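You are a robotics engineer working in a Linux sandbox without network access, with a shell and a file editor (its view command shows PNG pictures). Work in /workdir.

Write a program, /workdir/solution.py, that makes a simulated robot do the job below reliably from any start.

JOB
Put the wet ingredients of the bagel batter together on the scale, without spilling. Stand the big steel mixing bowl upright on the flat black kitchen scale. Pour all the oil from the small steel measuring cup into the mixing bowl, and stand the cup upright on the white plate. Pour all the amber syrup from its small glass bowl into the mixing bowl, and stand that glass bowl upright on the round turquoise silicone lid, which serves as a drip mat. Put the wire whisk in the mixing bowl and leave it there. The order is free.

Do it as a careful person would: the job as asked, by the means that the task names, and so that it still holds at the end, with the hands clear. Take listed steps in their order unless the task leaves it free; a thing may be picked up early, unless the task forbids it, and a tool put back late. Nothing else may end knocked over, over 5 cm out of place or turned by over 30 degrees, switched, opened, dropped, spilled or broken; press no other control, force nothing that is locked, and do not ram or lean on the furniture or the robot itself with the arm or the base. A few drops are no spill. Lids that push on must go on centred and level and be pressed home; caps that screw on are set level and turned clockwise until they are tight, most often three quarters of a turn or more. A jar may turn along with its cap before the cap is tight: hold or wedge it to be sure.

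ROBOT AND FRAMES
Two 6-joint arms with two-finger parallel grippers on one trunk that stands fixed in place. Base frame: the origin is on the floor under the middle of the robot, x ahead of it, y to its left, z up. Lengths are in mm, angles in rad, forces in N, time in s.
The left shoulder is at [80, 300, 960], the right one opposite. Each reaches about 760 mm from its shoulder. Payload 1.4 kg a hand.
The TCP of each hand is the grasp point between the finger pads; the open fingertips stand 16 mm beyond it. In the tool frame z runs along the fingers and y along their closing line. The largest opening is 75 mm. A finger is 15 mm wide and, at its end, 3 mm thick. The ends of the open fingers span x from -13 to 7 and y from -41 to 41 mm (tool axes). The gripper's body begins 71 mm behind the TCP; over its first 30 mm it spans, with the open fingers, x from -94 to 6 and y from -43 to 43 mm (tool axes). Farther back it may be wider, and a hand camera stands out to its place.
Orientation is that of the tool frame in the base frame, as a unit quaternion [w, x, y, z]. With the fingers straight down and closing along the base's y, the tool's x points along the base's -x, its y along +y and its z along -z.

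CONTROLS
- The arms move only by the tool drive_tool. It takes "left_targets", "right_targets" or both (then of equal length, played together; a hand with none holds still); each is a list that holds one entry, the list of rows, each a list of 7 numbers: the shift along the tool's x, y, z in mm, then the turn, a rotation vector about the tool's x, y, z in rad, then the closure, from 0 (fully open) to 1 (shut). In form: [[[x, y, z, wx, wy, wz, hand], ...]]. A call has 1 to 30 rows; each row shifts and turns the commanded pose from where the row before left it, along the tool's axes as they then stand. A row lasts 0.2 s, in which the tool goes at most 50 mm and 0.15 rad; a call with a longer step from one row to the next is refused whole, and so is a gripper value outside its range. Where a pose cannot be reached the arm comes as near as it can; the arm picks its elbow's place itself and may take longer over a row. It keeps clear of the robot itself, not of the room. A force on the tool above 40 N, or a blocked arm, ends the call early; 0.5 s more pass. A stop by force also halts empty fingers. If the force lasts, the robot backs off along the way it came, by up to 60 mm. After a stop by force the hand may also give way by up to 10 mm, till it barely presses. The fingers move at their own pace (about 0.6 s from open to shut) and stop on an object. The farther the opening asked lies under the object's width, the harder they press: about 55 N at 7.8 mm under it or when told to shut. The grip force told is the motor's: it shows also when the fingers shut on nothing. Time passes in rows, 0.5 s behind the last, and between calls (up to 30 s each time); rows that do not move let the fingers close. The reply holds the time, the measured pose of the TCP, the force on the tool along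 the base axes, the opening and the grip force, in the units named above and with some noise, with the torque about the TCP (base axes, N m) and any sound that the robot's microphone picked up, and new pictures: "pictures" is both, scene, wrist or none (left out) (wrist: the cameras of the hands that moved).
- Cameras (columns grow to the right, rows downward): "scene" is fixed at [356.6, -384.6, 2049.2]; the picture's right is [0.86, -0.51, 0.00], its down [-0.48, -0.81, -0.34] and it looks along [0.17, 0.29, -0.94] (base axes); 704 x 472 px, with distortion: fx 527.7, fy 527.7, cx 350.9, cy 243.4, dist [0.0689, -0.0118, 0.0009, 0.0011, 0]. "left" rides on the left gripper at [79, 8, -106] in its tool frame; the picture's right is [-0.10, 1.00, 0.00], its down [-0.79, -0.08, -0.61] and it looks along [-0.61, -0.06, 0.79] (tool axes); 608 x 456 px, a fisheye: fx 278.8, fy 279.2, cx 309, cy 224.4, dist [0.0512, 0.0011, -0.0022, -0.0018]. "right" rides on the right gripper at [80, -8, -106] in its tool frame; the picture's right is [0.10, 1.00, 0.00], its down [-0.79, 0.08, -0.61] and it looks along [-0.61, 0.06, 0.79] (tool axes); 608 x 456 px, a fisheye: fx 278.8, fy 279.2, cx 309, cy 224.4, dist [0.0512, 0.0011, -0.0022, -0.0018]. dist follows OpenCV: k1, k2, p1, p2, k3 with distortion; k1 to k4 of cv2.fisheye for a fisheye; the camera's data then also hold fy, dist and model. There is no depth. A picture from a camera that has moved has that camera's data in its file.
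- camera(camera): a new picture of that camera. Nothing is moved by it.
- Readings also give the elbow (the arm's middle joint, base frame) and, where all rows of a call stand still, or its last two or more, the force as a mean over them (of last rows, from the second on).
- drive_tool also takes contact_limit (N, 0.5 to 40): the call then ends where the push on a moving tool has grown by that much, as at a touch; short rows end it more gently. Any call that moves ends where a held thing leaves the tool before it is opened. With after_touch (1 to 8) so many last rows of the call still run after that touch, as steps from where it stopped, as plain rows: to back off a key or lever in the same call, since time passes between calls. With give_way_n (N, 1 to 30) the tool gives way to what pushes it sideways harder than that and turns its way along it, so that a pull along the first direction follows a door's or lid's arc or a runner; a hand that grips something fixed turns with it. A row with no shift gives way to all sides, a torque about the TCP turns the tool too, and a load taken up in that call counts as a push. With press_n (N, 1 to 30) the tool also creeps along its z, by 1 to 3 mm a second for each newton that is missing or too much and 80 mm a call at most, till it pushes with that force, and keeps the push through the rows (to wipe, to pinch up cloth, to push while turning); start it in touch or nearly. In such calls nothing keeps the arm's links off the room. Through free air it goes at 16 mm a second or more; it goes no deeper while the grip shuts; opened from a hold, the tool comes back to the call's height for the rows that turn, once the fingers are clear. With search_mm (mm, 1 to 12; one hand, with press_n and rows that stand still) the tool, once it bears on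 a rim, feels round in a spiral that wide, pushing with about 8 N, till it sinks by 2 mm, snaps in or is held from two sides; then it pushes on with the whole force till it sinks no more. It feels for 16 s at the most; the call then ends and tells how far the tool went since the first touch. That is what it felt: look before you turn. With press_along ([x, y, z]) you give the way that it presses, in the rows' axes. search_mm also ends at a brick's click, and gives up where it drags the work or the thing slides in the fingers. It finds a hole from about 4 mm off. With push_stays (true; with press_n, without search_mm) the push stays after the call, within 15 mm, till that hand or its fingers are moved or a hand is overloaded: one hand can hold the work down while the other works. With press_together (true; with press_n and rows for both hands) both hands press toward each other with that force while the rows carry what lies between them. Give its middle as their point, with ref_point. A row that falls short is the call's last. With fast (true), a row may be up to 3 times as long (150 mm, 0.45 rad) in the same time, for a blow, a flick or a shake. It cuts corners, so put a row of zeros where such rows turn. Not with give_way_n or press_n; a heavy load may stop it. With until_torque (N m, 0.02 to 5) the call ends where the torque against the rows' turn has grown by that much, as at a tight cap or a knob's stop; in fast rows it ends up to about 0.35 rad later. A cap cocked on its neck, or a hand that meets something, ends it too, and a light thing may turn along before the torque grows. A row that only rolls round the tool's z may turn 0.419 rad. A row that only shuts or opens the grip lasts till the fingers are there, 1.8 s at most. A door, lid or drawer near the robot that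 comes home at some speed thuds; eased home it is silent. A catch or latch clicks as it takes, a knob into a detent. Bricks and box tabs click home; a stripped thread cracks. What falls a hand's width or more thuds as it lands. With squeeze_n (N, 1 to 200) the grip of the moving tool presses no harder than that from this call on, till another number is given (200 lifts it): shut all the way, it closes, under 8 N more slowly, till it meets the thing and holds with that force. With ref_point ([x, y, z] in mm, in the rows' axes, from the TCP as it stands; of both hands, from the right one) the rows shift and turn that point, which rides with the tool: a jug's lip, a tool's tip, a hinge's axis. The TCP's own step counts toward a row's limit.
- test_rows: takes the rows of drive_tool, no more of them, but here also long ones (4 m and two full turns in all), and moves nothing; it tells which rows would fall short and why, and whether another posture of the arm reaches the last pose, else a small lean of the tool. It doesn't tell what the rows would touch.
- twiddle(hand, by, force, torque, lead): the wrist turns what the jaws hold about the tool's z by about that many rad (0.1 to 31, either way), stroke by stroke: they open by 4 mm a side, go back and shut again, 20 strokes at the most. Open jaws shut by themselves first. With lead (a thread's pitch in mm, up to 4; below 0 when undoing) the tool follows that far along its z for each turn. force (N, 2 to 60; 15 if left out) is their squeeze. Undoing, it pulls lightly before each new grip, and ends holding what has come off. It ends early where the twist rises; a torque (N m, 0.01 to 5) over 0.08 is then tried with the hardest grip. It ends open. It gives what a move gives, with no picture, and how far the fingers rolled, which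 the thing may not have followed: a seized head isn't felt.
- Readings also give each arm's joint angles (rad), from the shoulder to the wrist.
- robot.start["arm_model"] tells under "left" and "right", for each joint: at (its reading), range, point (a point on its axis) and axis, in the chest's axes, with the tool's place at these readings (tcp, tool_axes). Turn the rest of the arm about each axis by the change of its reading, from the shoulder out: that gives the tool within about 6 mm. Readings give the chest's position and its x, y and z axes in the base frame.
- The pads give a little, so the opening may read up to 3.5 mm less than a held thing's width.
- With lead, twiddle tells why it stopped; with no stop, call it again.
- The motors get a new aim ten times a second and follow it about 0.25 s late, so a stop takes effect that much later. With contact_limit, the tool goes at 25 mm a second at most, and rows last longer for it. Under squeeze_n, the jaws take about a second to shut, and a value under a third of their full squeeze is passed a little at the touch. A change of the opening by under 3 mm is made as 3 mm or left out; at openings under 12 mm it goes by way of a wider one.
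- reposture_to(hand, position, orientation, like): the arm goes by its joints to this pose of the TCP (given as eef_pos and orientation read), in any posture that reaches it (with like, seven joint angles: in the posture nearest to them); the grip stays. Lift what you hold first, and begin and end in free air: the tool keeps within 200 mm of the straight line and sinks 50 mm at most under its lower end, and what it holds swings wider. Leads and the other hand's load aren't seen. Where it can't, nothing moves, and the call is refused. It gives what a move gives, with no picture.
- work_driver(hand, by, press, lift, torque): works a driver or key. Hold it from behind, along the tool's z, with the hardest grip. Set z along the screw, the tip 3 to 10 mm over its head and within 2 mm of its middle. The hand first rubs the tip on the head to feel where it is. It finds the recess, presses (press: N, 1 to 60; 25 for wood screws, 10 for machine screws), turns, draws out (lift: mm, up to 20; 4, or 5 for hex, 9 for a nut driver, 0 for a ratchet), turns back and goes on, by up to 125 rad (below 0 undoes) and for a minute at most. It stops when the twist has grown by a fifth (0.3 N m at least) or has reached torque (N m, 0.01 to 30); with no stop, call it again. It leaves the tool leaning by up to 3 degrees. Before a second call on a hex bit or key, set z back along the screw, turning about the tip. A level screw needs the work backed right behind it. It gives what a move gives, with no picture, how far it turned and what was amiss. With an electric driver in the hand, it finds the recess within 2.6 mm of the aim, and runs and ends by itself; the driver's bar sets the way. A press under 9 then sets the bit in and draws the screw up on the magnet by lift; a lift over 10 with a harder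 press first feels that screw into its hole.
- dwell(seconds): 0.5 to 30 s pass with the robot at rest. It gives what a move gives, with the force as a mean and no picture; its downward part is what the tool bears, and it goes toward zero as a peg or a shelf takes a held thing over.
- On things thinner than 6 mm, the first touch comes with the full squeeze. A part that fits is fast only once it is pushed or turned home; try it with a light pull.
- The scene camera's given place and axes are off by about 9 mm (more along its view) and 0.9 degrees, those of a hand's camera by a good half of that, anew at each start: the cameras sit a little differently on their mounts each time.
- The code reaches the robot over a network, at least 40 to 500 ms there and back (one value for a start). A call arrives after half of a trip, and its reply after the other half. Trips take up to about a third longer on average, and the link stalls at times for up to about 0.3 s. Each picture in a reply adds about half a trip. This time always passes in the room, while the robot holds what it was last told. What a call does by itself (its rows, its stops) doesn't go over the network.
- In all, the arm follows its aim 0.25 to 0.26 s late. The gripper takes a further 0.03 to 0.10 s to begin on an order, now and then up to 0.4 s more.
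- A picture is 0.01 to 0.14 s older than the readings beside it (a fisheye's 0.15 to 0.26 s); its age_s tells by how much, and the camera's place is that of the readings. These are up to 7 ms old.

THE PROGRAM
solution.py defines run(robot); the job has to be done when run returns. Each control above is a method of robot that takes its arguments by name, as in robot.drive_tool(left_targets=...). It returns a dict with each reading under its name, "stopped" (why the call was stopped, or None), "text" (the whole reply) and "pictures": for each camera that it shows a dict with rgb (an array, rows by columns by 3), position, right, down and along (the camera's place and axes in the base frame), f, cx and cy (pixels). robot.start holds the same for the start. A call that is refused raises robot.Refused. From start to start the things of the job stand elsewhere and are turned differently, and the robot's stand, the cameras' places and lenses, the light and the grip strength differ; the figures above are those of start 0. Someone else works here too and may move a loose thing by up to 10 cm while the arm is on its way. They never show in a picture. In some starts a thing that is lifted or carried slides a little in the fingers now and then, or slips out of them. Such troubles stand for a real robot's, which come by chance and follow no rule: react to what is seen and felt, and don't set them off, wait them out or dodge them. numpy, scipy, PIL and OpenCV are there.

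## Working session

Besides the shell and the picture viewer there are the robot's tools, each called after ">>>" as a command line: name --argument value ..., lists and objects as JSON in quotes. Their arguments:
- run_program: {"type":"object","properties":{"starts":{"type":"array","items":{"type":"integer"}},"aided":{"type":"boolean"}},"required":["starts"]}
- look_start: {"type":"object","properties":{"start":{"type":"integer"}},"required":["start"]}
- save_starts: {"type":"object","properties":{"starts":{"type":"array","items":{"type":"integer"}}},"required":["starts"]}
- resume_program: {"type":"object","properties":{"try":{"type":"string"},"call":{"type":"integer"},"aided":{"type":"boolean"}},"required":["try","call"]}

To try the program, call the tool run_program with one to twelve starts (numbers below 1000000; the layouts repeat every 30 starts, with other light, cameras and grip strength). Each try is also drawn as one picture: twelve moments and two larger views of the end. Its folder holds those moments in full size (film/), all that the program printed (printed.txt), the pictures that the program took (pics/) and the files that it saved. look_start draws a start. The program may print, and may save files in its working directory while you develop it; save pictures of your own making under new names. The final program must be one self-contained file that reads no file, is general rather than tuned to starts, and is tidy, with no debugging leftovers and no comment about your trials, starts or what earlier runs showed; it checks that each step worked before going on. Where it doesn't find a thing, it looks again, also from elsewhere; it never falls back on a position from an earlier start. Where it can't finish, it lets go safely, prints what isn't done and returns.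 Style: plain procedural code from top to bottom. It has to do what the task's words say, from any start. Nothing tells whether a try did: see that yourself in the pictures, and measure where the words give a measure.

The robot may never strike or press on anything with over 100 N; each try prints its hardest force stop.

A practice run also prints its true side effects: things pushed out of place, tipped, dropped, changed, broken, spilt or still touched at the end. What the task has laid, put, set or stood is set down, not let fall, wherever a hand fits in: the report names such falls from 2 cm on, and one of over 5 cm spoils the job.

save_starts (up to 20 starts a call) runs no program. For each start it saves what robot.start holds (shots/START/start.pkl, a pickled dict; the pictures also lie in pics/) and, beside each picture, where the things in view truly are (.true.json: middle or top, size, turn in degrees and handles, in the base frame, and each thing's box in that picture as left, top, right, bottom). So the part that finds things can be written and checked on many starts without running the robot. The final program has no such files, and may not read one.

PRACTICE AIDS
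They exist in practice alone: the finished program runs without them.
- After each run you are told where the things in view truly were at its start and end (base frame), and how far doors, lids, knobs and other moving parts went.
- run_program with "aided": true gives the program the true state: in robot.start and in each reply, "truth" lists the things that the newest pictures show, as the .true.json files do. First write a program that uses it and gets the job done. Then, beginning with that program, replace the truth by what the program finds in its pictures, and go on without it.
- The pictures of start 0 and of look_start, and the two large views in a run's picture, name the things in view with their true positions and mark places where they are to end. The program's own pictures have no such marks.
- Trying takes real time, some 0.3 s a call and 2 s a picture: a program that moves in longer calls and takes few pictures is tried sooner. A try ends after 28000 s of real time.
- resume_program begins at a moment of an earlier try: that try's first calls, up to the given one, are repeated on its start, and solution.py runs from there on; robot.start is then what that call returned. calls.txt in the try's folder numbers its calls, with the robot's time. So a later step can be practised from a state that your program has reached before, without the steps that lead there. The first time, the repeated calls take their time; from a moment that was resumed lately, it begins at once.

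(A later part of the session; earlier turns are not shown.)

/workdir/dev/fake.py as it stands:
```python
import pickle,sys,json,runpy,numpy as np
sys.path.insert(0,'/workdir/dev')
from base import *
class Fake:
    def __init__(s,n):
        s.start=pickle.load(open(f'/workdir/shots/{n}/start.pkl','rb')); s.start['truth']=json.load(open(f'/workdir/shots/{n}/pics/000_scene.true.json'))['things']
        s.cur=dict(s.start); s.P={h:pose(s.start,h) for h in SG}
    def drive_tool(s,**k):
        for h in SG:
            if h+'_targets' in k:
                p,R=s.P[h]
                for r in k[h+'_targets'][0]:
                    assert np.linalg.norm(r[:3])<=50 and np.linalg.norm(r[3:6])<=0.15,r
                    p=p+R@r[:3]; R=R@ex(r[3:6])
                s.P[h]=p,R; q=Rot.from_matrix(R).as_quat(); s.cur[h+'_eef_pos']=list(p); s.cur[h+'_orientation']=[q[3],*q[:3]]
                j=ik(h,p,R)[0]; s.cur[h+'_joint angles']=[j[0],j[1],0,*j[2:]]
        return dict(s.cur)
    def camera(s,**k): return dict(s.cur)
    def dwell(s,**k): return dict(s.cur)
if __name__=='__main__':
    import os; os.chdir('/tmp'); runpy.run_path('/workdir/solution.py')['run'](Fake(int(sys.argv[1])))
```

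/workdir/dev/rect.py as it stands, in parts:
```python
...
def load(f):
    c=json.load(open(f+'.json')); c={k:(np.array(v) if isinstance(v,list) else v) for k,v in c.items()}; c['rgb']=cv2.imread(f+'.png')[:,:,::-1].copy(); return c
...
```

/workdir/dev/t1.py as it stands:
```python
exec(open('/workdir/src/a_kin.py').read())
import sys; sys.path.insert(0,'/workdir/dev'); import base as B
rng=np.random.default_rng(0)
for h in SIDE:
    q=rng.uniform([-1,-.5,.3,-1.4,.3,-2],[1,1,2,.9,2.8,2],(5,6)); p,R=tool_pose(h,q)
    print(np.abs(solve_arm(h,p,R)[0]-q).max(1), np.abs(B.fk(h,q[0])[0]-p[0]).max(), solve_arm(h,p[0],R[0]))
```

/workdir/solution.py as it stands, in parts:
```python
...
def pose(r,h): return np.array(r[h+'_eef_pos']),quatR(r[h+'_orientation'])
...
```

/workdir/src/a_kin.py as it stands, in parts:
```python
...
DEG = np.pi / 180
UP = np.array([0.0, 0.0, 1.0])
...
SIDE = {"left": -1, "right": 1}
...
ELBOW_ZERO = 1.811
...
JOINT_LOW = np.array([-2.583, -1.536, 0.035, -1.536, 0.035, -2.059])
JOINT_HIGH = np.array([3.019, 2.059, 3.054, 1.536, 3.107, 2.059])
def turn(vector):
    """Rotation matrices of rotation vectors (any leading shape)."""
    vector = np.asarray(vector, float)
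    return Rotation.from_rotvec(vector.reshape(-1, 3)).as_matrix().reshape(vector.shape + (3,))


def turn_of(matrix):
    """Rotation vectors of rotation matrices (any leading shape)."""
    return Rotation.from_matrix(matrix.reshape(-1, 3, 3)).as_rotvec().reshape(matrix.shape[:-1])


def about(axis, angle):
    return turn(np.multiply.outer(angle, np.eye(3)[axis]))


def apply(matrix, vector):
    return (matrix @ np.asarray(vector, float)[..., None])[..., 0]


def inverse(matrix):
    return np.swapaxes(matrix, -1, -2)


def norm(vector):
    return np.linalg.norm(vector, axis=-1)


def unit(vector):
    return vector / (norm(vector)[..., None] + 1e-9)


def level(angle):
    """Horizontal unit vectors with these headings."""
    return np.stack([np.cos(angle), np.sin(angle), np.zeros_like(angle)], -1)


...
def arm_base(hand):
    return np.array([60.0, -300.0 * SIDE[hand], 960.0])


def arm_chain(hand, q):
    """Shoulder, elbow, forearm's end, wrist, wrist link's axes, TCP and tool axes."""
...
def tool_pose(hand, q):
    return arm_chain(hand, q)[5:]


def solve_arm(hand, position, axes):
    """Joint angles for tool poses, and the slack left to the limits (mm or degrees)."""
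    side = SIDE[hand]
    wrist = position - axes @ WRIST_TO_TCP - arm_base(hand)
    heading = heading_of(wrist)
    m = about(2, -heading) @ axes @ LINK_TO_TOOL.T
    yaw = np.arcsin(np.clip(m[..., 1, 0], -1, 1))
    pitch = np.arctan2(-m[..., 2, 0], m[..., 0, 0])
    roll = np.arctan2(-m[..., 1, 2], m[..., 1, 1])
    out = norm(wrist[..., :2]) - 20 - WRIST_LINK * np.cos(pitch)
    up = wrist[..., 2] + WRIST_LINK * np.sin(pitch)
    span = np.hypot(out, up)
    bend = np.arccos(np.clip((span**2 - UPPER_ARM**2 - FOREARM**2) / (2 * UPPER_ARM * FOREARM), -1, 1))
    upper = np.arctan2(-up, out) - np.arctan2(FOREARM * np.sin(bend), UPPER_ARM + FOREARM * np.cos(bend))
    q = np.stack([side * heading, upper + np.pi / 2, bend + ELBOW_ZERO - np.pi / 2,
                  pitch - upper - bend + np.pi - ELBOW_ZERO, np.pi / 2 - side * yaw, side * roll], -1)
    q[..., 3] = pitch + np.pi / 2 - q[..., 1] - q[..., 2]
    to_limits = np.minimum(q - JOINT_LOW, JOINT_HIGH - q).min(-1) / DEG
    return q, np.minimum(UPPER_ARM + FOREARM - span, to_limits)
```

```bash
cd /workdir; python3 - <<'E'
s=open('src/a_kin.py').read()
a=s.index("    q = np.stack([side * heading"); b=s.index("    to_limits")
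s=s[:a]+"""    q = np.stack([side * heading, upper + np.pi / 2, bend + ELBOW_ZERO - np.pi / 2,
                  pitch - upper - bend + np.pi / 2 - ELBOW_ZERO, np.pi / 2 - side * yaw, side * roll], -1)
"""+s[b:]
open('src/a_kin.py','w').write(s)
E
python3 dev/t1.py
cat > src/b_geo.py <<'E'

# ---------------------------------------------------------------- shapes and clearance
# A thing is {"at": middle of its underside, "yaw": heading of its long axis}.

COUNTER = 910.0
COUNTER_EDGE = 380.0
BACK_ROW = 850.0
HEIGHT = {"bowl": 125.0, "cup": 52.0, "glass": 50.0, "lid": 20.0, "plate": 20.0, "scale": 18.0, "whisk": 22.0}
RADIUS = {"bowl": 129.0, "cup": 39.0, "glass": 42.0, "lid": 57.0, "plate": 99.0}
WALL = {"bowl": (122.0, 9 * DEG), "cup": (36.5, 2 * DEG), "glass": (39.5, 7 * DEG)}
PROFILE = {
    "bowl": np.array([[0, 0], [54, 0], [76, 19], [100, 45], [114, 75], [122, 121], [129, 123.0]]),
    "cup": np.array([[0, 0], [35, 0], [36, 25], [39, 52.0]]),
    "glass": np.array([[0, 0], [21, 0], [34, 14], [40, 30], [42, 50.0]]),
}
SCALE_HALF = np.array([110.0, 85.0])
CUP_HANDLE = np.array([[x, 0, 51, 9.0] for x in range(48, 121, 12)])
WHISK_BALLS = np.array([[x, 0, 12, 11.0] for x in range(-134, -13, 15)]
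                       + [[10, 0, 18, 9], [30, 0, 21, 14], [55, 0, 23, 20], [85, 0, 26, 26], [117, 0, 27, 27]])


def shell_balls(name):
    """Small balls (x, y, z, radius) that cover a thing, in its own frame."""
    if name == "whisk":
        return WHISK_BALLS
    around = level(np.arange(0, 360, 15 if name == "bowl" else 45) * DEG)
    balls = np.vstack([np.c_[around * r + UP * z, np.zeros(len(around))] for r, z in PROFILE[name][1:]])
    return np.vstack([balls, CUP_HANDLE]) if name == "cup" else balls


def finger_balls(opening):
    balls = [(1, 2, 12, 4), (-3, 3, -2, 8), (4, 6, -20, 9), (-17, 4, -20, 8), (3, 11, -40, 12),
             (-26, 6, -40, 12), (0, 18, -58, 15), (-30, 10, -58, 15), (-62, 10, -62, 13)]
    return np.array([[x, s * (opening / 2 + y), z, r] for s in (1, -1) for x, y, z, r in balls], float)


def hand_balls(hand):
    body = [[x, y, -80, 18] for x in (-10, -44, -78) for y in (-28, 0, 28)]
    barrel = [[-44, 0, z, 32] for z in (-112, -145, -180)]
    y = -8.0 * SIDE[hand]
    stalk = [[10, y, -128, 7], [35, y, -124, 7], [58, y, -120, 7], [86, y, -115, 16]]
    return np.array(body + barrel + stalk, float)


def placed(balls, position, axes):
    """Balls of a frame in the base frame: middles (poses x balls x 3) and radii."""
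    return position[..., None, :] + balls[:, :3] @ inverse(axes), balls[:, 3]


def arm_balls(hand, q):
    shoulder, elbow, end, wrist, link = arm_chain(hand, q)[:5]
    along = unit(end - elbow)
    root = elbow + 14 * along + 58 * np.cross(along, link[..., 1])
    middles = [shoulder + (elbow - shoulder) * t for t in (0.5, 0.75)] + [elbow]
    middles += [root + (end - root) * t for t in np.linspace(0, 1, 7)] + [wrist + 65 * link[..., 2]]
    return np.stack(middles, -2), np.array([36, 36, 42] + [32] * 6 + [36, 40.0])


def box_distance(outside):
    """Signed distance to a box, from how far a point lies beyond each pair of its sides."""
    return norm(np.maximum(outside, 0)) + np.minimum(outside.max(-1), 0)


def distance_to(name, thing, points):
    local = (points - thing["at"]) @ about(2, thing["yaw"])
    half = HEIGHT[name] / 2
    above = np.abs(local[..., 2:] - half) - half
    if name == "scale":
        return box_distance(np.concatenate([np.abs(local[..., :2]) - SCALE_HALF, above], -1))
    if name == "whisk":
        return (norm(local[..., None, :] - WHISK_BALLS[::2, :3]) - WHISK_BALLS[::2, 3] - 3).min(-1)
    radial = norm(local[..., :2])[..., None]
    if name == "bowl":
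        start, step = PROFILE[name][:-1], np.diff(PROFILE[name], axis=0)
        offset = np.concatenate([radial, local[..., 2:]], -1)[..., None, :] - start
        share = np.clip((offset * step).sum(-1) / (step**2).sum(-1), 0, 1)
        return norm(offset - share[..., None] * step).min(-1)
    distance = box_distance(np.concatenate([radial - RADIUS[name], above], -1))
    if name == "cup":
        return np.minimum(distance, box_distance(np.abs(local - [82, 0, 50]) - [45, 10, 3]))
    return distance


def gap(middles, radii, things, skip=()):
    """Least room between the balls and the counter, the row of jars at its back and the things."""
    room = np.full(middles.shape[:-1], 500.0)
    if "counter" not in skip:
        room = box_distance(np.stack([COUNTER_EDGE - middles[..., 0], middles[..., 2] - COUNTER], -1))
        jars = np.stack([BACK_ROW + 25 - middles[..., 0], middles[..., 2] - COUNTER - 130], -1)
        room = np.minimum(room, box_distance(jars))
    for name, thing in things.items():
        if name not in skip:
            room = np.minimum(room, distance_to(name, thing, middles))
    return (room - radii).min(-1)


def assess(hand, position, axes, things, opening, touching=(), load=None):
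    """Slack to the joint limits and room around the arm for tool poses.

    The fingers, and the load (balls in the tool frame), may touch what `touching` names.
    """
    q, slack = solve_arm(hand, position, axes)
    room = np.full(slack.shape, -99.0)
    near = slack > -3
    if near.any():
        position, axes = position[near], axes[near]
        links, link_radii = arm_balls(hand, q[near])
        body, body_radii = placed(hand_balls(hand), position, axes)
        front = finger_balls(opening) if load is None else np.vstack([finger_balls(opening), load])
        own = (norm(links[:, :-1] - body[:, -1:]) - link_radii[:-1] - body_radii[-1]).min(-1)
        room[near] = np.minimum.reduce([gap(links, link_radii, things), gap(body, body_radii, things),
                                        gap(*placed(front, position, axes), things, touching), own - 10])
    return slack, room


def pinch_pose(name, at, azimuth, side, dip, depth):
    """Tool poses that pinch a vessel's wall.

    The azimuth points from the pinch to the vessel's middle. The fingers run along the wall,
    one way or the other by `side`, dip by `dip` and end `depth` under the rim.
    """
    radius, flare = WALL[name]
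    inward, dip = level(azimuth), np.asarray(dip, float)[..., None]
    down = inward * np.sin(flare) - UP * np.cos(flare)
    along = np.asarray(side)[..., None] * np.cross(inward, UP)
    z = np.cos(dip) * along + np.sin(dip) * down
    x = np.cos(dip) * down - np.sin(dip) * along
    tip = at + UP * HEIGHT[name] - radius * inward + depth * (down + 0.45 * along / np.tan(dip))
    return tip - 16 * z, np.stack([x, np.cross(z, x), z], -1)


def grid(*values):
    """All combinations of the values, as one array for each."""
    return np.array(list(itertools.product(*values)), float).T

E
cat > dev/world.py <<'E'
import json,pickle
NAMES={'steel mixing bowl':'bowl','measuring cup':'cup','glass syrup bowl':'glass','silicone cup lid':'lid','side plate':'plate','kitchen scale pan':'scale','whisk':'whisk'}
def true_things(T):
    out={}
    for t in T:
        n=NAMES.get(t['name'])
        if not n: continue
        if n=='scale': out[n]={'at':np.array([t['top'][0]-18,t['top'][1],910.]),'yaw':0.}; continue
        c=np.array(t['centre'],float); yaw=t['yaw']*DEG; c[2]=t['foot_top_z'][0]
        if n=='cup': c-=43.5*level(yaw)
        out[n]={'at':c,'yaw':yaw,'tilt':t.get('tilt'),'c':t['centre']}
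    return out
def start_things(s): return true_things(json.load(open(f'/workdir/shots/{s}/pics/000_scene.true.json'))['things'])
np.set_printoptions(precision=1,suppress=True,linewidth=170)
E
cat > dev/t3.py <<'E'
for f in ['src/a_kin.py','src/b_geo.py','dev/world.py']: exec(open('/workdir/'+f).read())
import time
def best(hand,name,at,things,depth,opening,dips,lift=50):
    az,side,dip=grid(np.arange(-180,180,5)*DEG,[1,-1],np.array(dips)*DEG)
    p,R=pinch_pose(name,at,az,side,dip,depth)
    s,r=assess(hand,p,R,things,opening,touching=[name])
    s2,r2=assess(hand,p+UP*lift,R,things,opening,touching=[name])
    return az,side,dip,np.minimum(s,s2),np.minimum(r,r2)
for s in range(30):
    if s==3: continue
    T=start_things(s); out=f'{s:2d} '
    az,side,dip,sl,rm=best('right','bowl',T['bowl']['at'],T,28,50,[25,30,35,40,45,50],70)
    T2=dict(T); T2['bowl']={'at':T['scale']['at']+[18,0,18],'yaw':0.}
    az,side,dip,sl2,rm2=best('right','bowl',T2['bowl']['at'],T2,28,50,[25,30,35,40,45,50],35)
    for sd in [1,-1]:
        o=''
        for d in [25,30,35,40,45,50]:
            m=(side==sd)&(np.abs(dip-d*DEG)<1e-3)
            o+='%d/%d '%((m&(sl>5)&(rm>15)).sum(),(m&(sl2>5)&(rm2>15)).sum())
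        out+=f'side{sd}: '+o.ljust(36)
    out+=' | glass d=%.0f '%(norm(T['glass']['at'][:2]-[60,-300])-20)
    T3={k:v for k,v in T.items() if k!='bowl'}
    for W in (T,T2,T3):
        az,side,dip,sl,rm=best('right','glass',T['glass']['at'],W,14,30,[26,28,30,33,36,40],0)
        sc=np.minimum(sl,rm); i=sc.argmax(); out+=' %5.0f(%d,%.0f)'%(sc[i],side[i],dip[i]/DEG)
    out+=' | cup'
    for W in (T,T2):
        az,side,dip,sl,rm=best('left','cup',T['cup']['at'],W,16,35,[26,28,30,33,36,40],0)
        sc=np.minimum(sl,rm); i=sc.argmax(); out+=' %5.0f(%d,%.0f)'%(sc[i],side[i],dip[i]/DEG)
    print(out)
E
python3 dev/t3.py
```

```text
[3.14 0.   0.   0.   0.  ] 1.4210854715202004e-14 (array([-2.87, -0.1 ,  0.35,  0.84,  0.81, -1.49]), np.float64(-16.310348240688835))
[0. 0. 0. 0. 0.] 1.1368683772161603e-13 (array([ 0.38,  0.08,  0.53,  0.26,  1.61, -0.76]), np.float64(5.394657801748394))
 0 side1: 0/0 0/0 22/12 21/11 19/7 18/0       side-1: 0/0 0/0 22/13 21/10 19/7 18/0        | glass d=702      1(-1,26)    -1(1,26)     1(-1,26) | cup    28(1,36)    28(1,36)
 1 side1: 0/0 0/0 22/16 20/14 19/11 18/9      side-1: 0/0 0/0 22/15 20/14 19/12 18/8       | glass d=717    -99(-1,26)   -99(-1,26)   -99(-1,26) | cup     8(1,36)     8(1,36)
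 2 side1: 0/0 0/0 21/16 20/14 19/11 17/9      side-1: 0/0 0/0 21/15 20/14 18/12 17/8       | glass d=695      4(-1,28)    -1(1,26)     4(-1,28) | cup    20(1,33)    20(1,33)
 4 side1: 0/0 0/0 21/6 20/0 19/0 17/0         side-1: 0/0 0/0 21/6 20/0 19/0 17/0          | glass d=733    -99(-1,26)   -99(-1,26)   -99(-1,26) | cup    33(-1,40)    33(-1,40)
 5 side1: 0/0 0/0 22/6 21/0 20/0 18/0         side-1: 0/0 0/0 22/6 21/0 20/0 19/0          | glass d=747    -99(-1,26)   -99(-1,26)   -99(-1,26) | cup    32(-1,40)    32(-1,40)
 6 side1: 0/0 0/0 21/0 20/0 19/0 16/0         side-1: 0/0 0/0 21/0 20/0 18/0 17/0          | glass d=673      2(-1,28)    10(1,30)    12(-1,30) | cup    33(-1,40)    33(-1,40)
 7 side1: 0/0 0/0 21/12 20/11 19/7 17/0       side-1: 0/0 0/0 21/13 20/10 19/7 17/0        | glass d=725    -99(-1,26)   -99(-1,26)   -99(-1,26) | cup    28(1,36)    27(-1,36)
 8 side1: 0/0 0/0 22/6 20/0 19/0 18/0         side-1: 0/0 0/0 22/6 21/0 20/0 17/0          | glass d=681     11(-1,30)    10(1,30)    11(-1,30) | cup    27(1,36)    27(-1,36)
 9 side1: 0/0 0/0 21/6 20/0 19/0 17/0         side-1: 0/0 0/0 21/6 20/0 19/0 17/0          | glass d=749    -99(-1,26)   -99(-1,26)   -99(-1,26) | cup    29(-1,40)    29(-1,40)
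10 side1: 0/0 0/0 21/16 20/14 19/11 17/9      side-1: 0/0 0/0 21/15 20/14 18/12 17/8       | glass d=728    -99(-1,26)   -99(-1,26)   -99(-1,26) | cup    19(-1,33)    19(-1,33)
11 side1: 0/0 0/0 21/12 20/11 19/7 17/0       side-1: 0/0 0/0 21/13 20/10 19/7 17/0        | glass d=727    -99(-1,26)   -99(-1,26)   -99(-1,26) | cup    24(-1,36)    24(-1,36)
12 side1: 0/0 0/0 21/12 20/11 19/7 17/0       side-1: 0/0 0/0 21/13 20/10 19/7 17/0        | glass d=639     19(-1,33)    21(1,36)    28(-1,36) | cup    22(-1,36)    22(-1,36)
13 side1: 0/0 0/0 21/6 20/0 18/0 17/0         side-1: 0/0 0/0 21/6 20/0 19/0 17/0          | glass d=664     12(-1,30)    17(1,33)    17(1,33) | cup    24(-1,36)    24(-1,36)
14 side1: 0/0 0/0 21/12 20/11 19/7 17/0       side-1: 0/0 0/0 21/13 20/10 19/7 17/0        | glass d=644     12(-1,30)    23(1,36)    25(-1,36) | cup    28(1,36)    27(-1,36)
15 side1: 0/0 0/0 22/6 21/0 20/0 18/0         side-1: 0/0 0/0 22/6 21/0 20/0 19/0          | glass d=669     12(1,33)    12(1,33)    12(1,33) | cup    31(-1,40)    31(-1,40)
16 side1: 0/0 0/0 21/0 20/0 19/0 16/0         side-1: 0/0 0/0 21/0 20/0 18/0 17/0          | glass d=654      2(-1,28)    18(1,33)    20(-1,33) | cup    33(-1,40)    33(-1,40)
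17 side1: 0/0 0/0 22/6 21/0 20/0 19/0         side-1: 0/0 0/0 23/6 22/0 20/0 19/0          | glass d=697      2(-1,28)     2(1,28)     2(-1,28) | cup    28(-1,40)    28(-1,40)
18 side1: 0/0 0/0 21/10 20/6 19/0 18/0        side-1: 0/0 0/0 22/10 21/7 19/0 17/0         | glass d=665     12(-1,30)    17(1,33)    17(1,33) | cup    24(-1,36)    24(-1,36)
19 side1: 0/0 0/0 22/12 20/11 19/7 18/0       side-1: 0/0 0/0 22/13 20/10 19/7 18/0        | glass d=632     26(1,36)    26(1,36)    26(1,36) | cup    28(1,36)    27(-1,36)
20 side1: 0/0 0/0 21/0 18/0 17/0 15/0         side-1: 0/0 0/0 20/0 19/0 17/0 16/0          | glass d=692     -8(-1,28)     5(1,28)     7(-1,28) | cup    33(-1,40)    33(-1,40)
21 side1: 0/0 0/0 21/6 20/0 19/0 17/0         side-1: 0/0 0/0 21/6 20/0 19/0 17/0          | glass d=686      6(-1,28)     6(1,30)     7(-1,28) | cup    28(-1,40)    28(-1,40)
22 side1: 0/0 0/0 21/6 20/0 19/0 17/0         side-1: 0/0 0/0 21/6 20/0 19/0 17/0          | glass d=684      8(-1,30)     8(1,30)     8(1,30) | cup    33(-1,40)    33(-1,40)
23 side1: 0/0 0/0 21/6 20/0 18/0 17/0         side-1: 0/0 0/0 21/6 20/0 18/0 17/0          | glass d=745    -99(-1,26)   -99(-1,26)   -99(-1,26) | cup    27(1,36)    27(-1,36)
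24 side1: 0/0 0/0 21/12 20/11 19/7 17/0       side-1: 0/0 0/0 21/13 20/10 19/7 17/0        | glass d=727    -99(-1,26)   -99(-1,26)   -99(-1,26) | cup    28(1,36)    27(-1,36)
25 side1: 0/0 0/0 21/12 20/11 19/7 17/0       side-1: 0/0 0/0 21/13 20/10 19/7 17/0        | glass d=649     17(-1,33)    21(1,36)    21(1,36) | cup    24(-1,36)    24(-1,36)
26 side1: 0/0 0/0 20/16 19/14 18/11 16/9      side-1: 0/0 0/0 21/15 19/14 18/12 15/8       | glass d=707     -2(1,26)   -17(-1,26)    -2(1,26) | cup    11(1,30)    11(1,30)
27 side1: 0/0 0/0 21/12 20/11 19/7 17/0       side-1: 0/0 0/0 21/13 20/10 19/7 17/0        | glass d=639     19(-1,33)    26(1,36)    28(-1,36) | cup    19(-1,33)    19(-1,33)
28 side1: 0/0 0/0 23/6 22/0 20/0 19/0         side-1: 0/0 0/0 23/6 22/0 21/0 19/0          | glass d=689      7(-1,28)     5(1,28)     7(-1,28) | cup    33(-1,40)    33(-1,40)
29 side1: 0/0 0/0 21/6 20/0 19/0 17/0         side-1: 0/0 0/0 22/6 21/0 19/0 18/0          | glass d=709    -99(-1,26)   -99(-1,26)   -99(-1,26) | cup    28(-1,40)    28(-1,40)
```

```bash
cd /workdir; cat > src/c_move.py <<'E'

# ---------------------------------------------------------------- motion
# bot holds the robot, its last readings, each hand's commanded pose and grip, and the things.

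FULL_OPENING = 75.0


class Setback(Exception):
    """A step did not work as planned."""


def measured(bot, hand):
    w, x, y, z = bot["readings"][hand + "_orientation"]
    return np.array(bot["readings"][hand + "_eef_pos"]), Rotation.from_quat([x, y, z, w]).as_matrix()


def opening_of(bot, hand):
    return bot["readings"][hand + "_grip_width"]


def drive(bot, hand, positions, axes, **options):
    """Command these tool poses, one a row."""
    for first in range(0, len(positions), 30):
        p, r = bot["aim"][hand]
        p = np.concatenate([p[None], positions[first:first + 30]])
        r = np.concatenate([r[None], axes[first:first + 30]])
        back = inverse(r[:-1])
        rows = np.c_[apply(back, np.diff(p, axis=0)), turn_of(back @ r[1:]), np.full(len(back), bot["grip"][hand])]
        bot["readings"] = bot["robot"].drive_tool(**{hand + "_targets": [rows.tolist()]}, **options)
        bot["aim"][hand] = p[-1], r[-1]
        if bot["readings"]["stopped"]:
            bot["aim"][hand] = measured(bot, hand)
            raise Setback(f"the {hand} arm was stopped: {bot['readings']['stopped']}")


def rest(bot, hand, rows=2, **options):
    p, r = bot["aim"][hand]
    drive(bot, hand, np.tile(p, (rows, 1)), np.tile(r, (rows, 1, 1)), **options)


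def set_opening(bot, hand, opening, rows=4, **options):
    bot["grip"][hand] = float(np.clip(1 - opening / FULL_OPENING, 0, 1))
    rest(bot, hand, rows, **options)


def sample(path, index):
    """The poses of a path at fractional indices."""
    positions, axes = path
    low = np.clip(np.floor(index).astype(int), 0, len(positions) - 2)
    share = (index - low)[:, None]
    return (positions[low] + share * (positions[low + 1] - positions[low]),
            axes[low] @ turn(share * turn_of(inverse(axes[low]) @ axes[low + 1])))


def follow(bot, hand, path, speed=1.0):
    """Run along a path, starting and ending softly; speed 1 peaks at 210 mm/s and 0.6 rad/s."""
    positions, axes = path
    steps = np.maximum(norm(np.diff(positions, axis=0)) / 42, norm(turn_of(inverse(axes[:-1]) @ axes[1:])) / 0.12)
    length = np.r_[0, np.cumsum(steps + 1e-6)] / speed
    count = int(np.ceil(length[-1])) + 3
    pace = np.minimum(np.minimum(np.arange(1, count + 1), np.arange(count, 0, -1)), 4)
    index = np.interp(np.cumsum(pace) / pace.sum() * length[-1], length, np.arange(len(length)))
    drive(bot, hand, *sample(path, np.r_[index, index[-1]]))


def line(start, goal, count=12):
    return sample((np.array([start[0], goal[0]]), np.array([start[1], goal[1]])), np.linspace(0, 1, count))


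def reachable(hand, position, axes):
    """The poses themselves or, beyond the arm's limits, poses near them."""
    q = np.clip(solve_arm(hand, position, axes)[0], JOINT_LOW + 0.01, JOINT_HIGH - 0.01)
    q[..., 1:4] += np.maximum(ELBOW_ZERO - np.pi / 2 + 0.07 - q[..., 2:3], 0) * [-0.49, 1, -0.51]
    return tool_pose(hand, np.clip(q, JOINT_LOW + 0.01, JOINT_HIGH - 0.01))


def glide(bot, hand, goal, speed=0.4):
    follow(bot, hand, reachable(hand, *line(bot["aim"][hand], goal)), speed)


def settle(bot, hand, goal, tries=4, within=1.5):
    """Move the command on until the soft arm reads the goal pose."""
    for _ in range(tries):
        position, axes = measured(bot, hand)
        shift, twist = goal[0] - position, turn_of(goal[1] @ axes.T)
        if norm(shift) < within and norm(twist) < 1.2 * DEG:
            break
        beyond = bot["aim"][hand][0] + shift - goal[0]
        beyond *= min(1, 22 / (norm(beyond) + 1e-9))
        glide(bot, hand, (goal[0] + beyond, turn(twist) @ bot["aim"][hand][1]))


def swing(hand, stops, upright=None):
    """A path through these joint angles; the tool axis `upright` is kept vertical."""
    q = [stops[0][None]]
    for a, b in zip(stops, stops[1:]):
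        q.append(np.linspace(a, b, int(np.abs(b - a).max() / 0.04) + 3)[1:])
    positions, axes = tool_pose(hand, np.concatenate(q))
    if upright is not None:
        ends = np.linspace(-1, 1, len(axes))[:, None]
        axes = turn(np.cross(axes @ upright, UP) * np.minimum(6 * (1 - np.abs(ends)), 1)) @ axes
    return positions, axes


def via_points(hand, pose, upright):
    """Joint angles above and nearer to the shoulder than a pose."""
    inward = -unit((pose[0] - arm_base(hand)) * [1, 1, 0])
    up, back = grid([40, 90, 150], [0, 70, 150, 230])
    q, slack = solve_arm(hand, pose[0] + np.outer(up, UP) + np.outer(back, inward), np.tile(pose[1], (len(up), 1, 1)))
    points = list(q[slack > 2])
    if upright is None:
        q = solve_arm(hand, *pose)[0]
        points += [q - [0, lift, 0, 0, 0, 0] for lift in (0.25, 0.5)] + [np.r_[q[0], -0.3, 1.3, 1.0, q[4:]]]
    return points


def find_route(bot, hand, goal, load=None, upright=None, touching=(), margin=25):
    """A path to the goal that keeps the margin, or as much room as its two ends have."""
    start = bot["aim"][hand]
    first, last = solve_arm(hand, *start)[0], solve_arm(hand, *goal)[0]
    leaving, arriving = via_points(hand, start, upright), via_points(hand, goal, upright)
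    options = [[]] + [[q] for q in leaving + arriving] + [[a, b] for a in leaving for b in arriving]
    options.sort(key=lambda via: norm(np.diff([first] + via + [last], axis=0)).sum() + 0.1 * len(via))
    best, best_spare = None, -np.inf
    for via in options[:120]:
        path = swing(hand, [first] + via + [last], upright)
        slack = solve_arm(hand, *path)[1]
        if slack.min() < min(slack[0], slack[-1], 1) - 1:
            continue
        room = assess(hand, *path, bot["things"], opening_of(bot, hand), touching, load)[1]
        way = np.r_[0, np.cumsum(norm(np.diff(path[0], axis=0)))]
        wanted = np.minimum(margin, np.minimum(room[0] + 0.15 * way, room[-1] + 0.15 * (way[-1] - way)) - 3)
        spare = (room - wanted).min()
        if spare > best_spare:
            best, best_spare = path, spare
        if spare >= 0:
            break
    if best_spare < 8 - margin:
        raise Setback(f"no free way for the {hand} arm")
    return best


def travel(bot, hand, goal, speed=1.0, **load):
    follow(bot, hand, find_route(bot, hand, goal, **load), speed)

E
cat > dev/e2.py <<'E'
LOG=[]
def rep(bot,hand,tag):
    p,R=measured(bot,hand); a,A=bot['aim'][hand]; r=bot['readings']
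    print(tag,hand,'t',r['time'],'p',p,'lag',p-a,turn_of(R@A.T)/DEG,'F',r[hand+'_wrist_force'],'w',r[hand+'_grip_width'],r[hand+'_gripper_force'])
def shot(bot,cam,tag,name=None):
    r=bot['robot'].camera(camera=cam); LOG.append((tag,cam,{k:v for k,v in bot['readings'].items() if k!='pictures'},r))
    pickle.dump(LOG,open('log.pkl','wb'))
    T=true_things(r['truth'])
    if name in T: print('   ',tag,name,T[name])
    return T
def boot(robot):
    bot={'robot':robot,'readings':robot.start,'grip':{'left':0.,'right':0.}}
    bot['aim']={h:measured(bot,h) for h in SIDE}; bot['things']=true_things(robot.start['truth'])
    return bot
def tuck(bot,h):
    q=solve_arm(h,*bot['aim'][h])[0]; q2=np.r_[q[0],-0.45,1.45,1.1,q[4:]]
    follow(bot,h,swing(h,[q,q2]))
def load_of(name,thing,pose):
    b=shell_balls(name).copy(); b[:,:3]=(b[:,:3]@about(2,thing['yaw']).T+thing['at']-pose[0])@pose[1]; return b
def choose(bot,hand,name,at,dips,depth,opening,lift,sides=(1,-1)):
    az,side,dip=grid(np.arange(-180,180,5)*DEG,sides,np.array(dips)*DEG)
    p,R=pinch_pose(name,at,az,side,dip,depth); T=dict(bot['things']); T[name]=dict(T[name],at=at)
    s,r=assess(hand,p,R,T,opening,[name]); s2,r2=assess(hand,p+UP*lift,R,T,opening,[name])
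    sc=np.minimum.reduce([s,r,s2,r2])+0.01*np.minimum(s,s2); i=sc.argmax(); print('choose',name,az[i]/DEG,side[i],dip[i]/DEG,sc[i])
    return (p[i],R[i]),side[i],dip[i]
def pick(bot,hand,name,g,opening,lift):
    set_opening(bot,hand,opening,1)
    pre=(g[0]+UP*lift,g[1]); travel(bot,hand,pre,touching=[name]); settle(bot,hand,pre); rep(bot,hand,'pre'); shot(bot,hand,name+' pre')
    glide(bot,hand,(bot['aim'][hand][0]-UP*lift,bot['aim'][hand][1])); settle(bot,hand,g); rep(bot,hand,'at'); shot(bot,hand,name+' at',name)
    set_opening(bot,hand,0,5); rep(bot,hand,'shut'); shot(bot,hand,name+' shut',name)
    glide(bot,hand,(g[0]+UP*lift,g[1])); settle(bot,hand,(g[0]+UP*lift,g[1])); rep(bot,hand,'lift'); shot(bot,hand,name+' lift',name)
def put(bot,hand,name,g,opening,lift):
    for k in range(8):
        glide(bot,hand,(bot['aim'][hand][0]-UP*(lift-10 if k==0 else 6),bot['aim'][hand][1])); rest(bot,hand,2); rep(bot,hand,'down')
    shot(bot,hand,name+' down',name)
    glide(bot,hand,(bot['aim'][hand][0]+UP*12,bot['aim'][hand][1]))
    set_opening(bot,hand,opening); rep(bot,hand,'open'); shot(bot,hand,name+' open',name)
    glide(bot,hand,(g[0]+UP*(lift+10),g[1])); shot(bot,hand,name+' left',name)
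def move_bowl(bot):
    T=bot['things']; h='right'
    g,side,dip=choose(bot,h,'bowl',T['bowl']['at'],[36],26,50,60,[1])
    pick(bot,h,'bowl',g,50,60)
    goal=T['scale']['at']+[18,0,18]; load=load_of('bowl',T['bowl'],g)
    g2,_,_=choose(bot,h,'bowl',goal,[36],26,50,40,[1])
    del T['bowl']
    travel(bot,h,(g2[0]+UP*40,g2[1]),0.6,load=load,upright=g[1].T@UP); settle(bot,h,(g2[0]+UP*40,g2[1]))
    put(bot,h,'bowl',g2,50,40); T['bowl']={'at':goal,'yaw':0.}
E
cat > dev/e3.py <<'E'
def run(robot):
    bot=boot(robot); tuck(bot,'right'); tuck(bot,'left')
    print(robot.test_rows(right_targets=[[[0,0,30,0,0,0,0],[0,0,500,0,0,0,0]]]))
    move_bowl(bot)
    T=bot['things']; h='right'
    g,side,dip=choose(bot,h,'glass',T['glass']['at'],[30,33],14,35,50,[1])
    pick(bot,h,'glass',g,35,50)
    h='left'
    g,side,dip=choose(bot,h,'cup',T['cup']['at'],[30,33],16,35,50,[-1])
    pick(bot,h,'cup',g,35,50)
E
cat > dev/mk.sh <<'E'
#!/bin/bash
cd /workdir; cat src/a_kin.py src/b_geo.py src/c_move.py dev/world.py "$@" > solution.py
E
chmod +x dev/mk.sh; dev/mk.sh dev/e2.py dev/e3.py
python3 - <<'E'
s=open('/workdir/dev/fake.py').read()
s=s.replace("    def dwell","    def test_rows(s,**k): return {}\n    def dwell").replace("s.P[h]=p,R;","s.cur[h+'_grip_width']=75*(1-r[6]); s.P[h]=p,R;")
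open('/workdir/dev/fake.py','w').write(s)
E
time python3 dev/fake.py 19 | grep -v '^   ' | cut -c1-90 | head -30
```

```text
{}
choose bowl 55.0 1.0 36.0 24.020570640675345
pre right t 0.0 p [ 434.1 -517.6 1078.6] lag [0. 0. 0.] [ 0. -0. -0.] F [0.1, 0.0, 0.6] w 
at right t 0.0 p [ 434.1 -517.6 1018.6] lag [0. 0. 0.] [ 0. -0. -0.] F [0.1, 0.0, 0.6] w 5
shut right t 0.0 p [ 434.1 -517.6 1018.6] lag [0. 0. 0.] [ 0. -0. -0.] F [0.1, 0.0, 0.6] w
lift right t 0.0 p [ 434.1 -517.6 1078.6] lag [0. 0. 0.] [ 0. -0. -0.] F [0.1, 0.0, 0.6] w
choose bowl 70.0 1.0 36.0 23.86170827018919
down right t 0.0 p [ 590.1 -173.3 1046.6] lag [0. 0. 0.] [ 0. -0. -0.] F [0.1, 0.0, 0.6] w
down right t 0.0 p [ 590.1 -173.3 1040.6] lag [0. 0. 0.] [ 0. -0. -0.] F [0.1, 0.0, 0.6] w
down right t 0.0 p [ 590.1 -173.3 1034.6] lag [0. 0. 0.] [ 0. -0. -0.] F [0.1, 0.0, 0.6] w
down right t 0.0 p [ 590.1 -173.3 1028.6] lag [0. 0. 0.] [ 0. -0. -0.] F [0.1, 0.0, 0.6] w
down right t 0.0 p [ 590.1 -173.3 1022.6] lag [0. 0. 0.] [0. 0. 0.] F [0.1, 0.0, 0.6] w 0.
down right t 0.0 p [ 590.1 -173.3 1016.6] lag [0. 0. 0.] [0. 0. 0.] F [0.1, 0.0, 0.6] w 0.
down right t 0.0 p [ 590.1 -173.3 1010.6] lag [0. 0. 0.] [ 0. -0.  0.] F [0.1, 0.0, 0.6] w
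down right t 0.0 p [ 590.1 -173.3 1004.6] lag [0. 0. 0.] [ 0. -0. -0.] F [0.1, 0.0, 0.6] w
open right t 0.0 p [ 590.1 -173.3 1016.6] lag [0. 0. 0.] [ 0. -0. -0.] F [0.1, 0.0, 0.6] w
choose glass 95.0 1.0 33.0 17.990547047805496
pre right t 0.0 p [ 704.7 -245.  1004.8] lag [0. 0. 0.] [0. 0. 0.] F [0.1, 0.0, 0.6] w 35.
at right t 0.0 p [ 704.7 -245.   954.8] lag [0. 0. 0.] [0. 0. 0.] F [0.1, 0.0, 0.6] w 35.0
shut right t 0.0 p [ 704.7 -245.   954.8] lag [0. 0. 0.] [0. 0. 0.] F [0.1, 0.0, 0.6] w 0.
lift right t 0.0 p [ 704.7 -245.  1004.8] lag [0. 0. 0.] [0. 0. 0.] F [0.1, 0.0, 0.6] w 0.
choose cup -75.0 -1.0 33.0 19.201709613786726
pre left t 0.0 p [ 676.9  194.4 1004.7] lag [0. 0. 0.] [0. 0. 0.] F [0.2, -1.1, 0.1] w 35.
at left t 0.0 p [676.9 194.4 954.7] lag [0. 0. 0.] [0. 0. 0.] F [0.2, -1.1, 0.1] w 35.0 0.
shut left t 0.0 p [676.9 194.4 954.7] lag [0. 0. 0.] [0. 0. 0.] F [0.2, -1.1, 0.1] w 0.0 0
lift left t 0.0 p [ 676.9  194.4 1004.7] lag [0. 0. 0.] [0. 0. 0.] F [0.2, -1.1, 0.1] w 0.
real	0m1.629s
user	0m1.620s
sys	0m0.108s
```

```bash
cd /workdir; ls; ls dev src runs; wc -l src/* dev/*.py; cat src/a_kin.py
```

```text
dev
pics
runs
shots
solution.py
src
start0
dev:
all.txt
base.py
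e1.py
e2.py
e3.py
fake.py
kin0.py
m0.png
m1.png
m2.png
m3.png
m4.png
m5.png
m6.png
mk.sh
mont.py
reach.py
rect.py
show.py
t1.py
t2.py
t3.py
world.py
z.png

runs:
003_start2
004_start19
005_start19
006_start19
007_start19
008_start19

src:
a_kin.py
b_geo.py
c_move.py
  100 src/a_kin.py
  135 src/b_geo.py
  145 src/c_move.py
   98 dev/base.py
   13 dev/e1.py
   47 dev/e2.py
   10 dev/e3.py
   22 dev/fake.py
   16 dev/kin0.py
    8 dev/mont.py
   29 dev/reach.py
   20 dev/rect.py
   17 dev/show.py
    6 dev/t1.py
   17 dev/t2.py
   30 dev/t3.py
   14 dev/world.py
  727 total
import itertools

import cv2
import numpy as np
from scipy.spatial.transform import Rotation

DEG = np.pi / 180
UP = np.array([0.0, 0.0, 1.0])

# ---------------------------------------------------------------- kinematics

SIDE = {"left": -1, "right": 1}
UPPER_ARM, FOREARM, WRIST_LINK = 264.0, 252.25, 74.0
WRIST_TO_TCP = np.array([44.0, 0.0, 166.3])
ELBOW_ZERO = 1.811
LINK_TO_TOOL = np.array([[0.0, 0, 1], [0, 1, 0], [-1, 0, 0]])
JOINT_LOW = np.array([-2.583, -1.536, 0.035, -1.536, 0.035, -2.059])
JOINT_HIGH = np.array([3.019, 2.059, 3.054, 1.536, 3.107, 2.059])


def turn(vector):
    """Rotation matrices of rotation vectors (any leading shape)."""
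    vector = np.asarray(vector, float)
    return Rotation.from_rotvec(vector.reshape(-1, 3)).as_matrix().reshape(vector.shape + (3,))


def turn_of(matrix):
    """Rotation vectors of rotation matrices (any leading shape)."""
    return Rotation.from_matrix(matrix.reshape(-1, 3, 3)).as_rotvec().reshape(matrix.shape[:-1])


def about(axis, angle):
    return turn(np.multiply.outer(angle, np.eye(3)[axis]))


def apply(matrix, vector):
    return (matrix @ np.asarray(vector, float)[..., None])[..., 0]


def inverse(matrix):
    return np.swapaxes(matrix, -1, -2)


def norm(vector):
    return np.linalg.norm(vector, axis=-1)


def unit(vector):
    return vector / (norm(vector)[..., None] + 1e-9)


def level(angle):
    """Horizontal unit vectors with these headings."""
    return np.stack([np.cos(angle), np.sin(angle), np.zeros_like(angle)], -1)


def heading_of(vector):
    return np.arctan2(vector[..., 1], vector[..., 0])


def arm_base(hand):
    return np.array([60.0, -300.0 * SIDE[hand], 960.0])


def arm_chain(hand, q):
    """Shoulder, elbow, forearm's end, wrist, wrist link's axes, TCP and tool axes."""
    side, q = SIDE[hand], np.moveaxis(q, -1, 0)
    plane = about(2, side * q[0])
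    shoulder = arm_base(hand) + 20 * plane[..., 0]
    elbow = shoulder + UPPER_ARM * (plane @ about(1, q[1] - np.pi / 2))[..., 0]
    end = elbow + FOREARM * (plane @ about(1, q[1] + q[2] - ELBOW_ZERO))[..., 0]
    link = plane @ about(1, q[1] + q[2] + q[3] - np.pi / 2)
    wrist = end + WRIST_LINK * link[..., 0]
    axes = link @ about(2, side * (np.pi / 2 - q[4])) @ about(0, side * q[5]) @ LINK_TO_TOOL
    return shoulder, elbow, end, wrist, link, wrist + axes @ WRIST_TO_TCP, axes


def tool_pose(hand, q):
    return arm_chain(hand, q)[5:]


def solve_arm(hand, position, axes):
    """Joint angles for tool poses, and the slack left to the limits (mm or degrees)."""
    side = SIDE[hand]
    wrist = position - axes @ WRIST_TO_TCP - arm_base(hand)
    heading = heading_of(wrist)
    m = about(2, -heading) @ axes @ LINK_TO_TOOL.T
    yaw = np.arcsin(np.clip(m[..., 1, 0], -1, 1))
    pitch = np.arctan2(-m[..., 2, 0], m[..., 0, 0])
    roll = np.arctan2(-m[..., 1, 2], m[..., 1, 1])
    out = norm(wrist[..., :2]) - 20 - WRIST_LINK * np.cos(pitch)
    up = wrist[..., 2] + WRIST_LINK * np.sin(pitch)
    span = np.hypot(out, up)
    bend = np.arccos(np.clip((span**2 - UPPER_ARM**2 - FOREARM**2) / (2 * UPPER_ARM * FOREARM), -1, 1))
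    upper = np.arctan2(-up, out) - np.arctan2(FOREARM * np.sin(bend), UPPER_ARM + FOREARM * np.cos(bend))
    q = np.stack([side * heading, upper + np.pi / 2, bend + ELBOW_ZERO - np.pi / 2,
                  pitch - upper - bend + np.pi / 2 - ELBOW_ZERO, np.pi / 2 - side * yaw, side * roll], -1)
    to_limits = np.minimum(q - JOINT_LOW, JOINT_HIGH - q).min(-1) / DEG
    return q, np.minimum(UPPER_ARM + FOREARM - span, to_limits)
```

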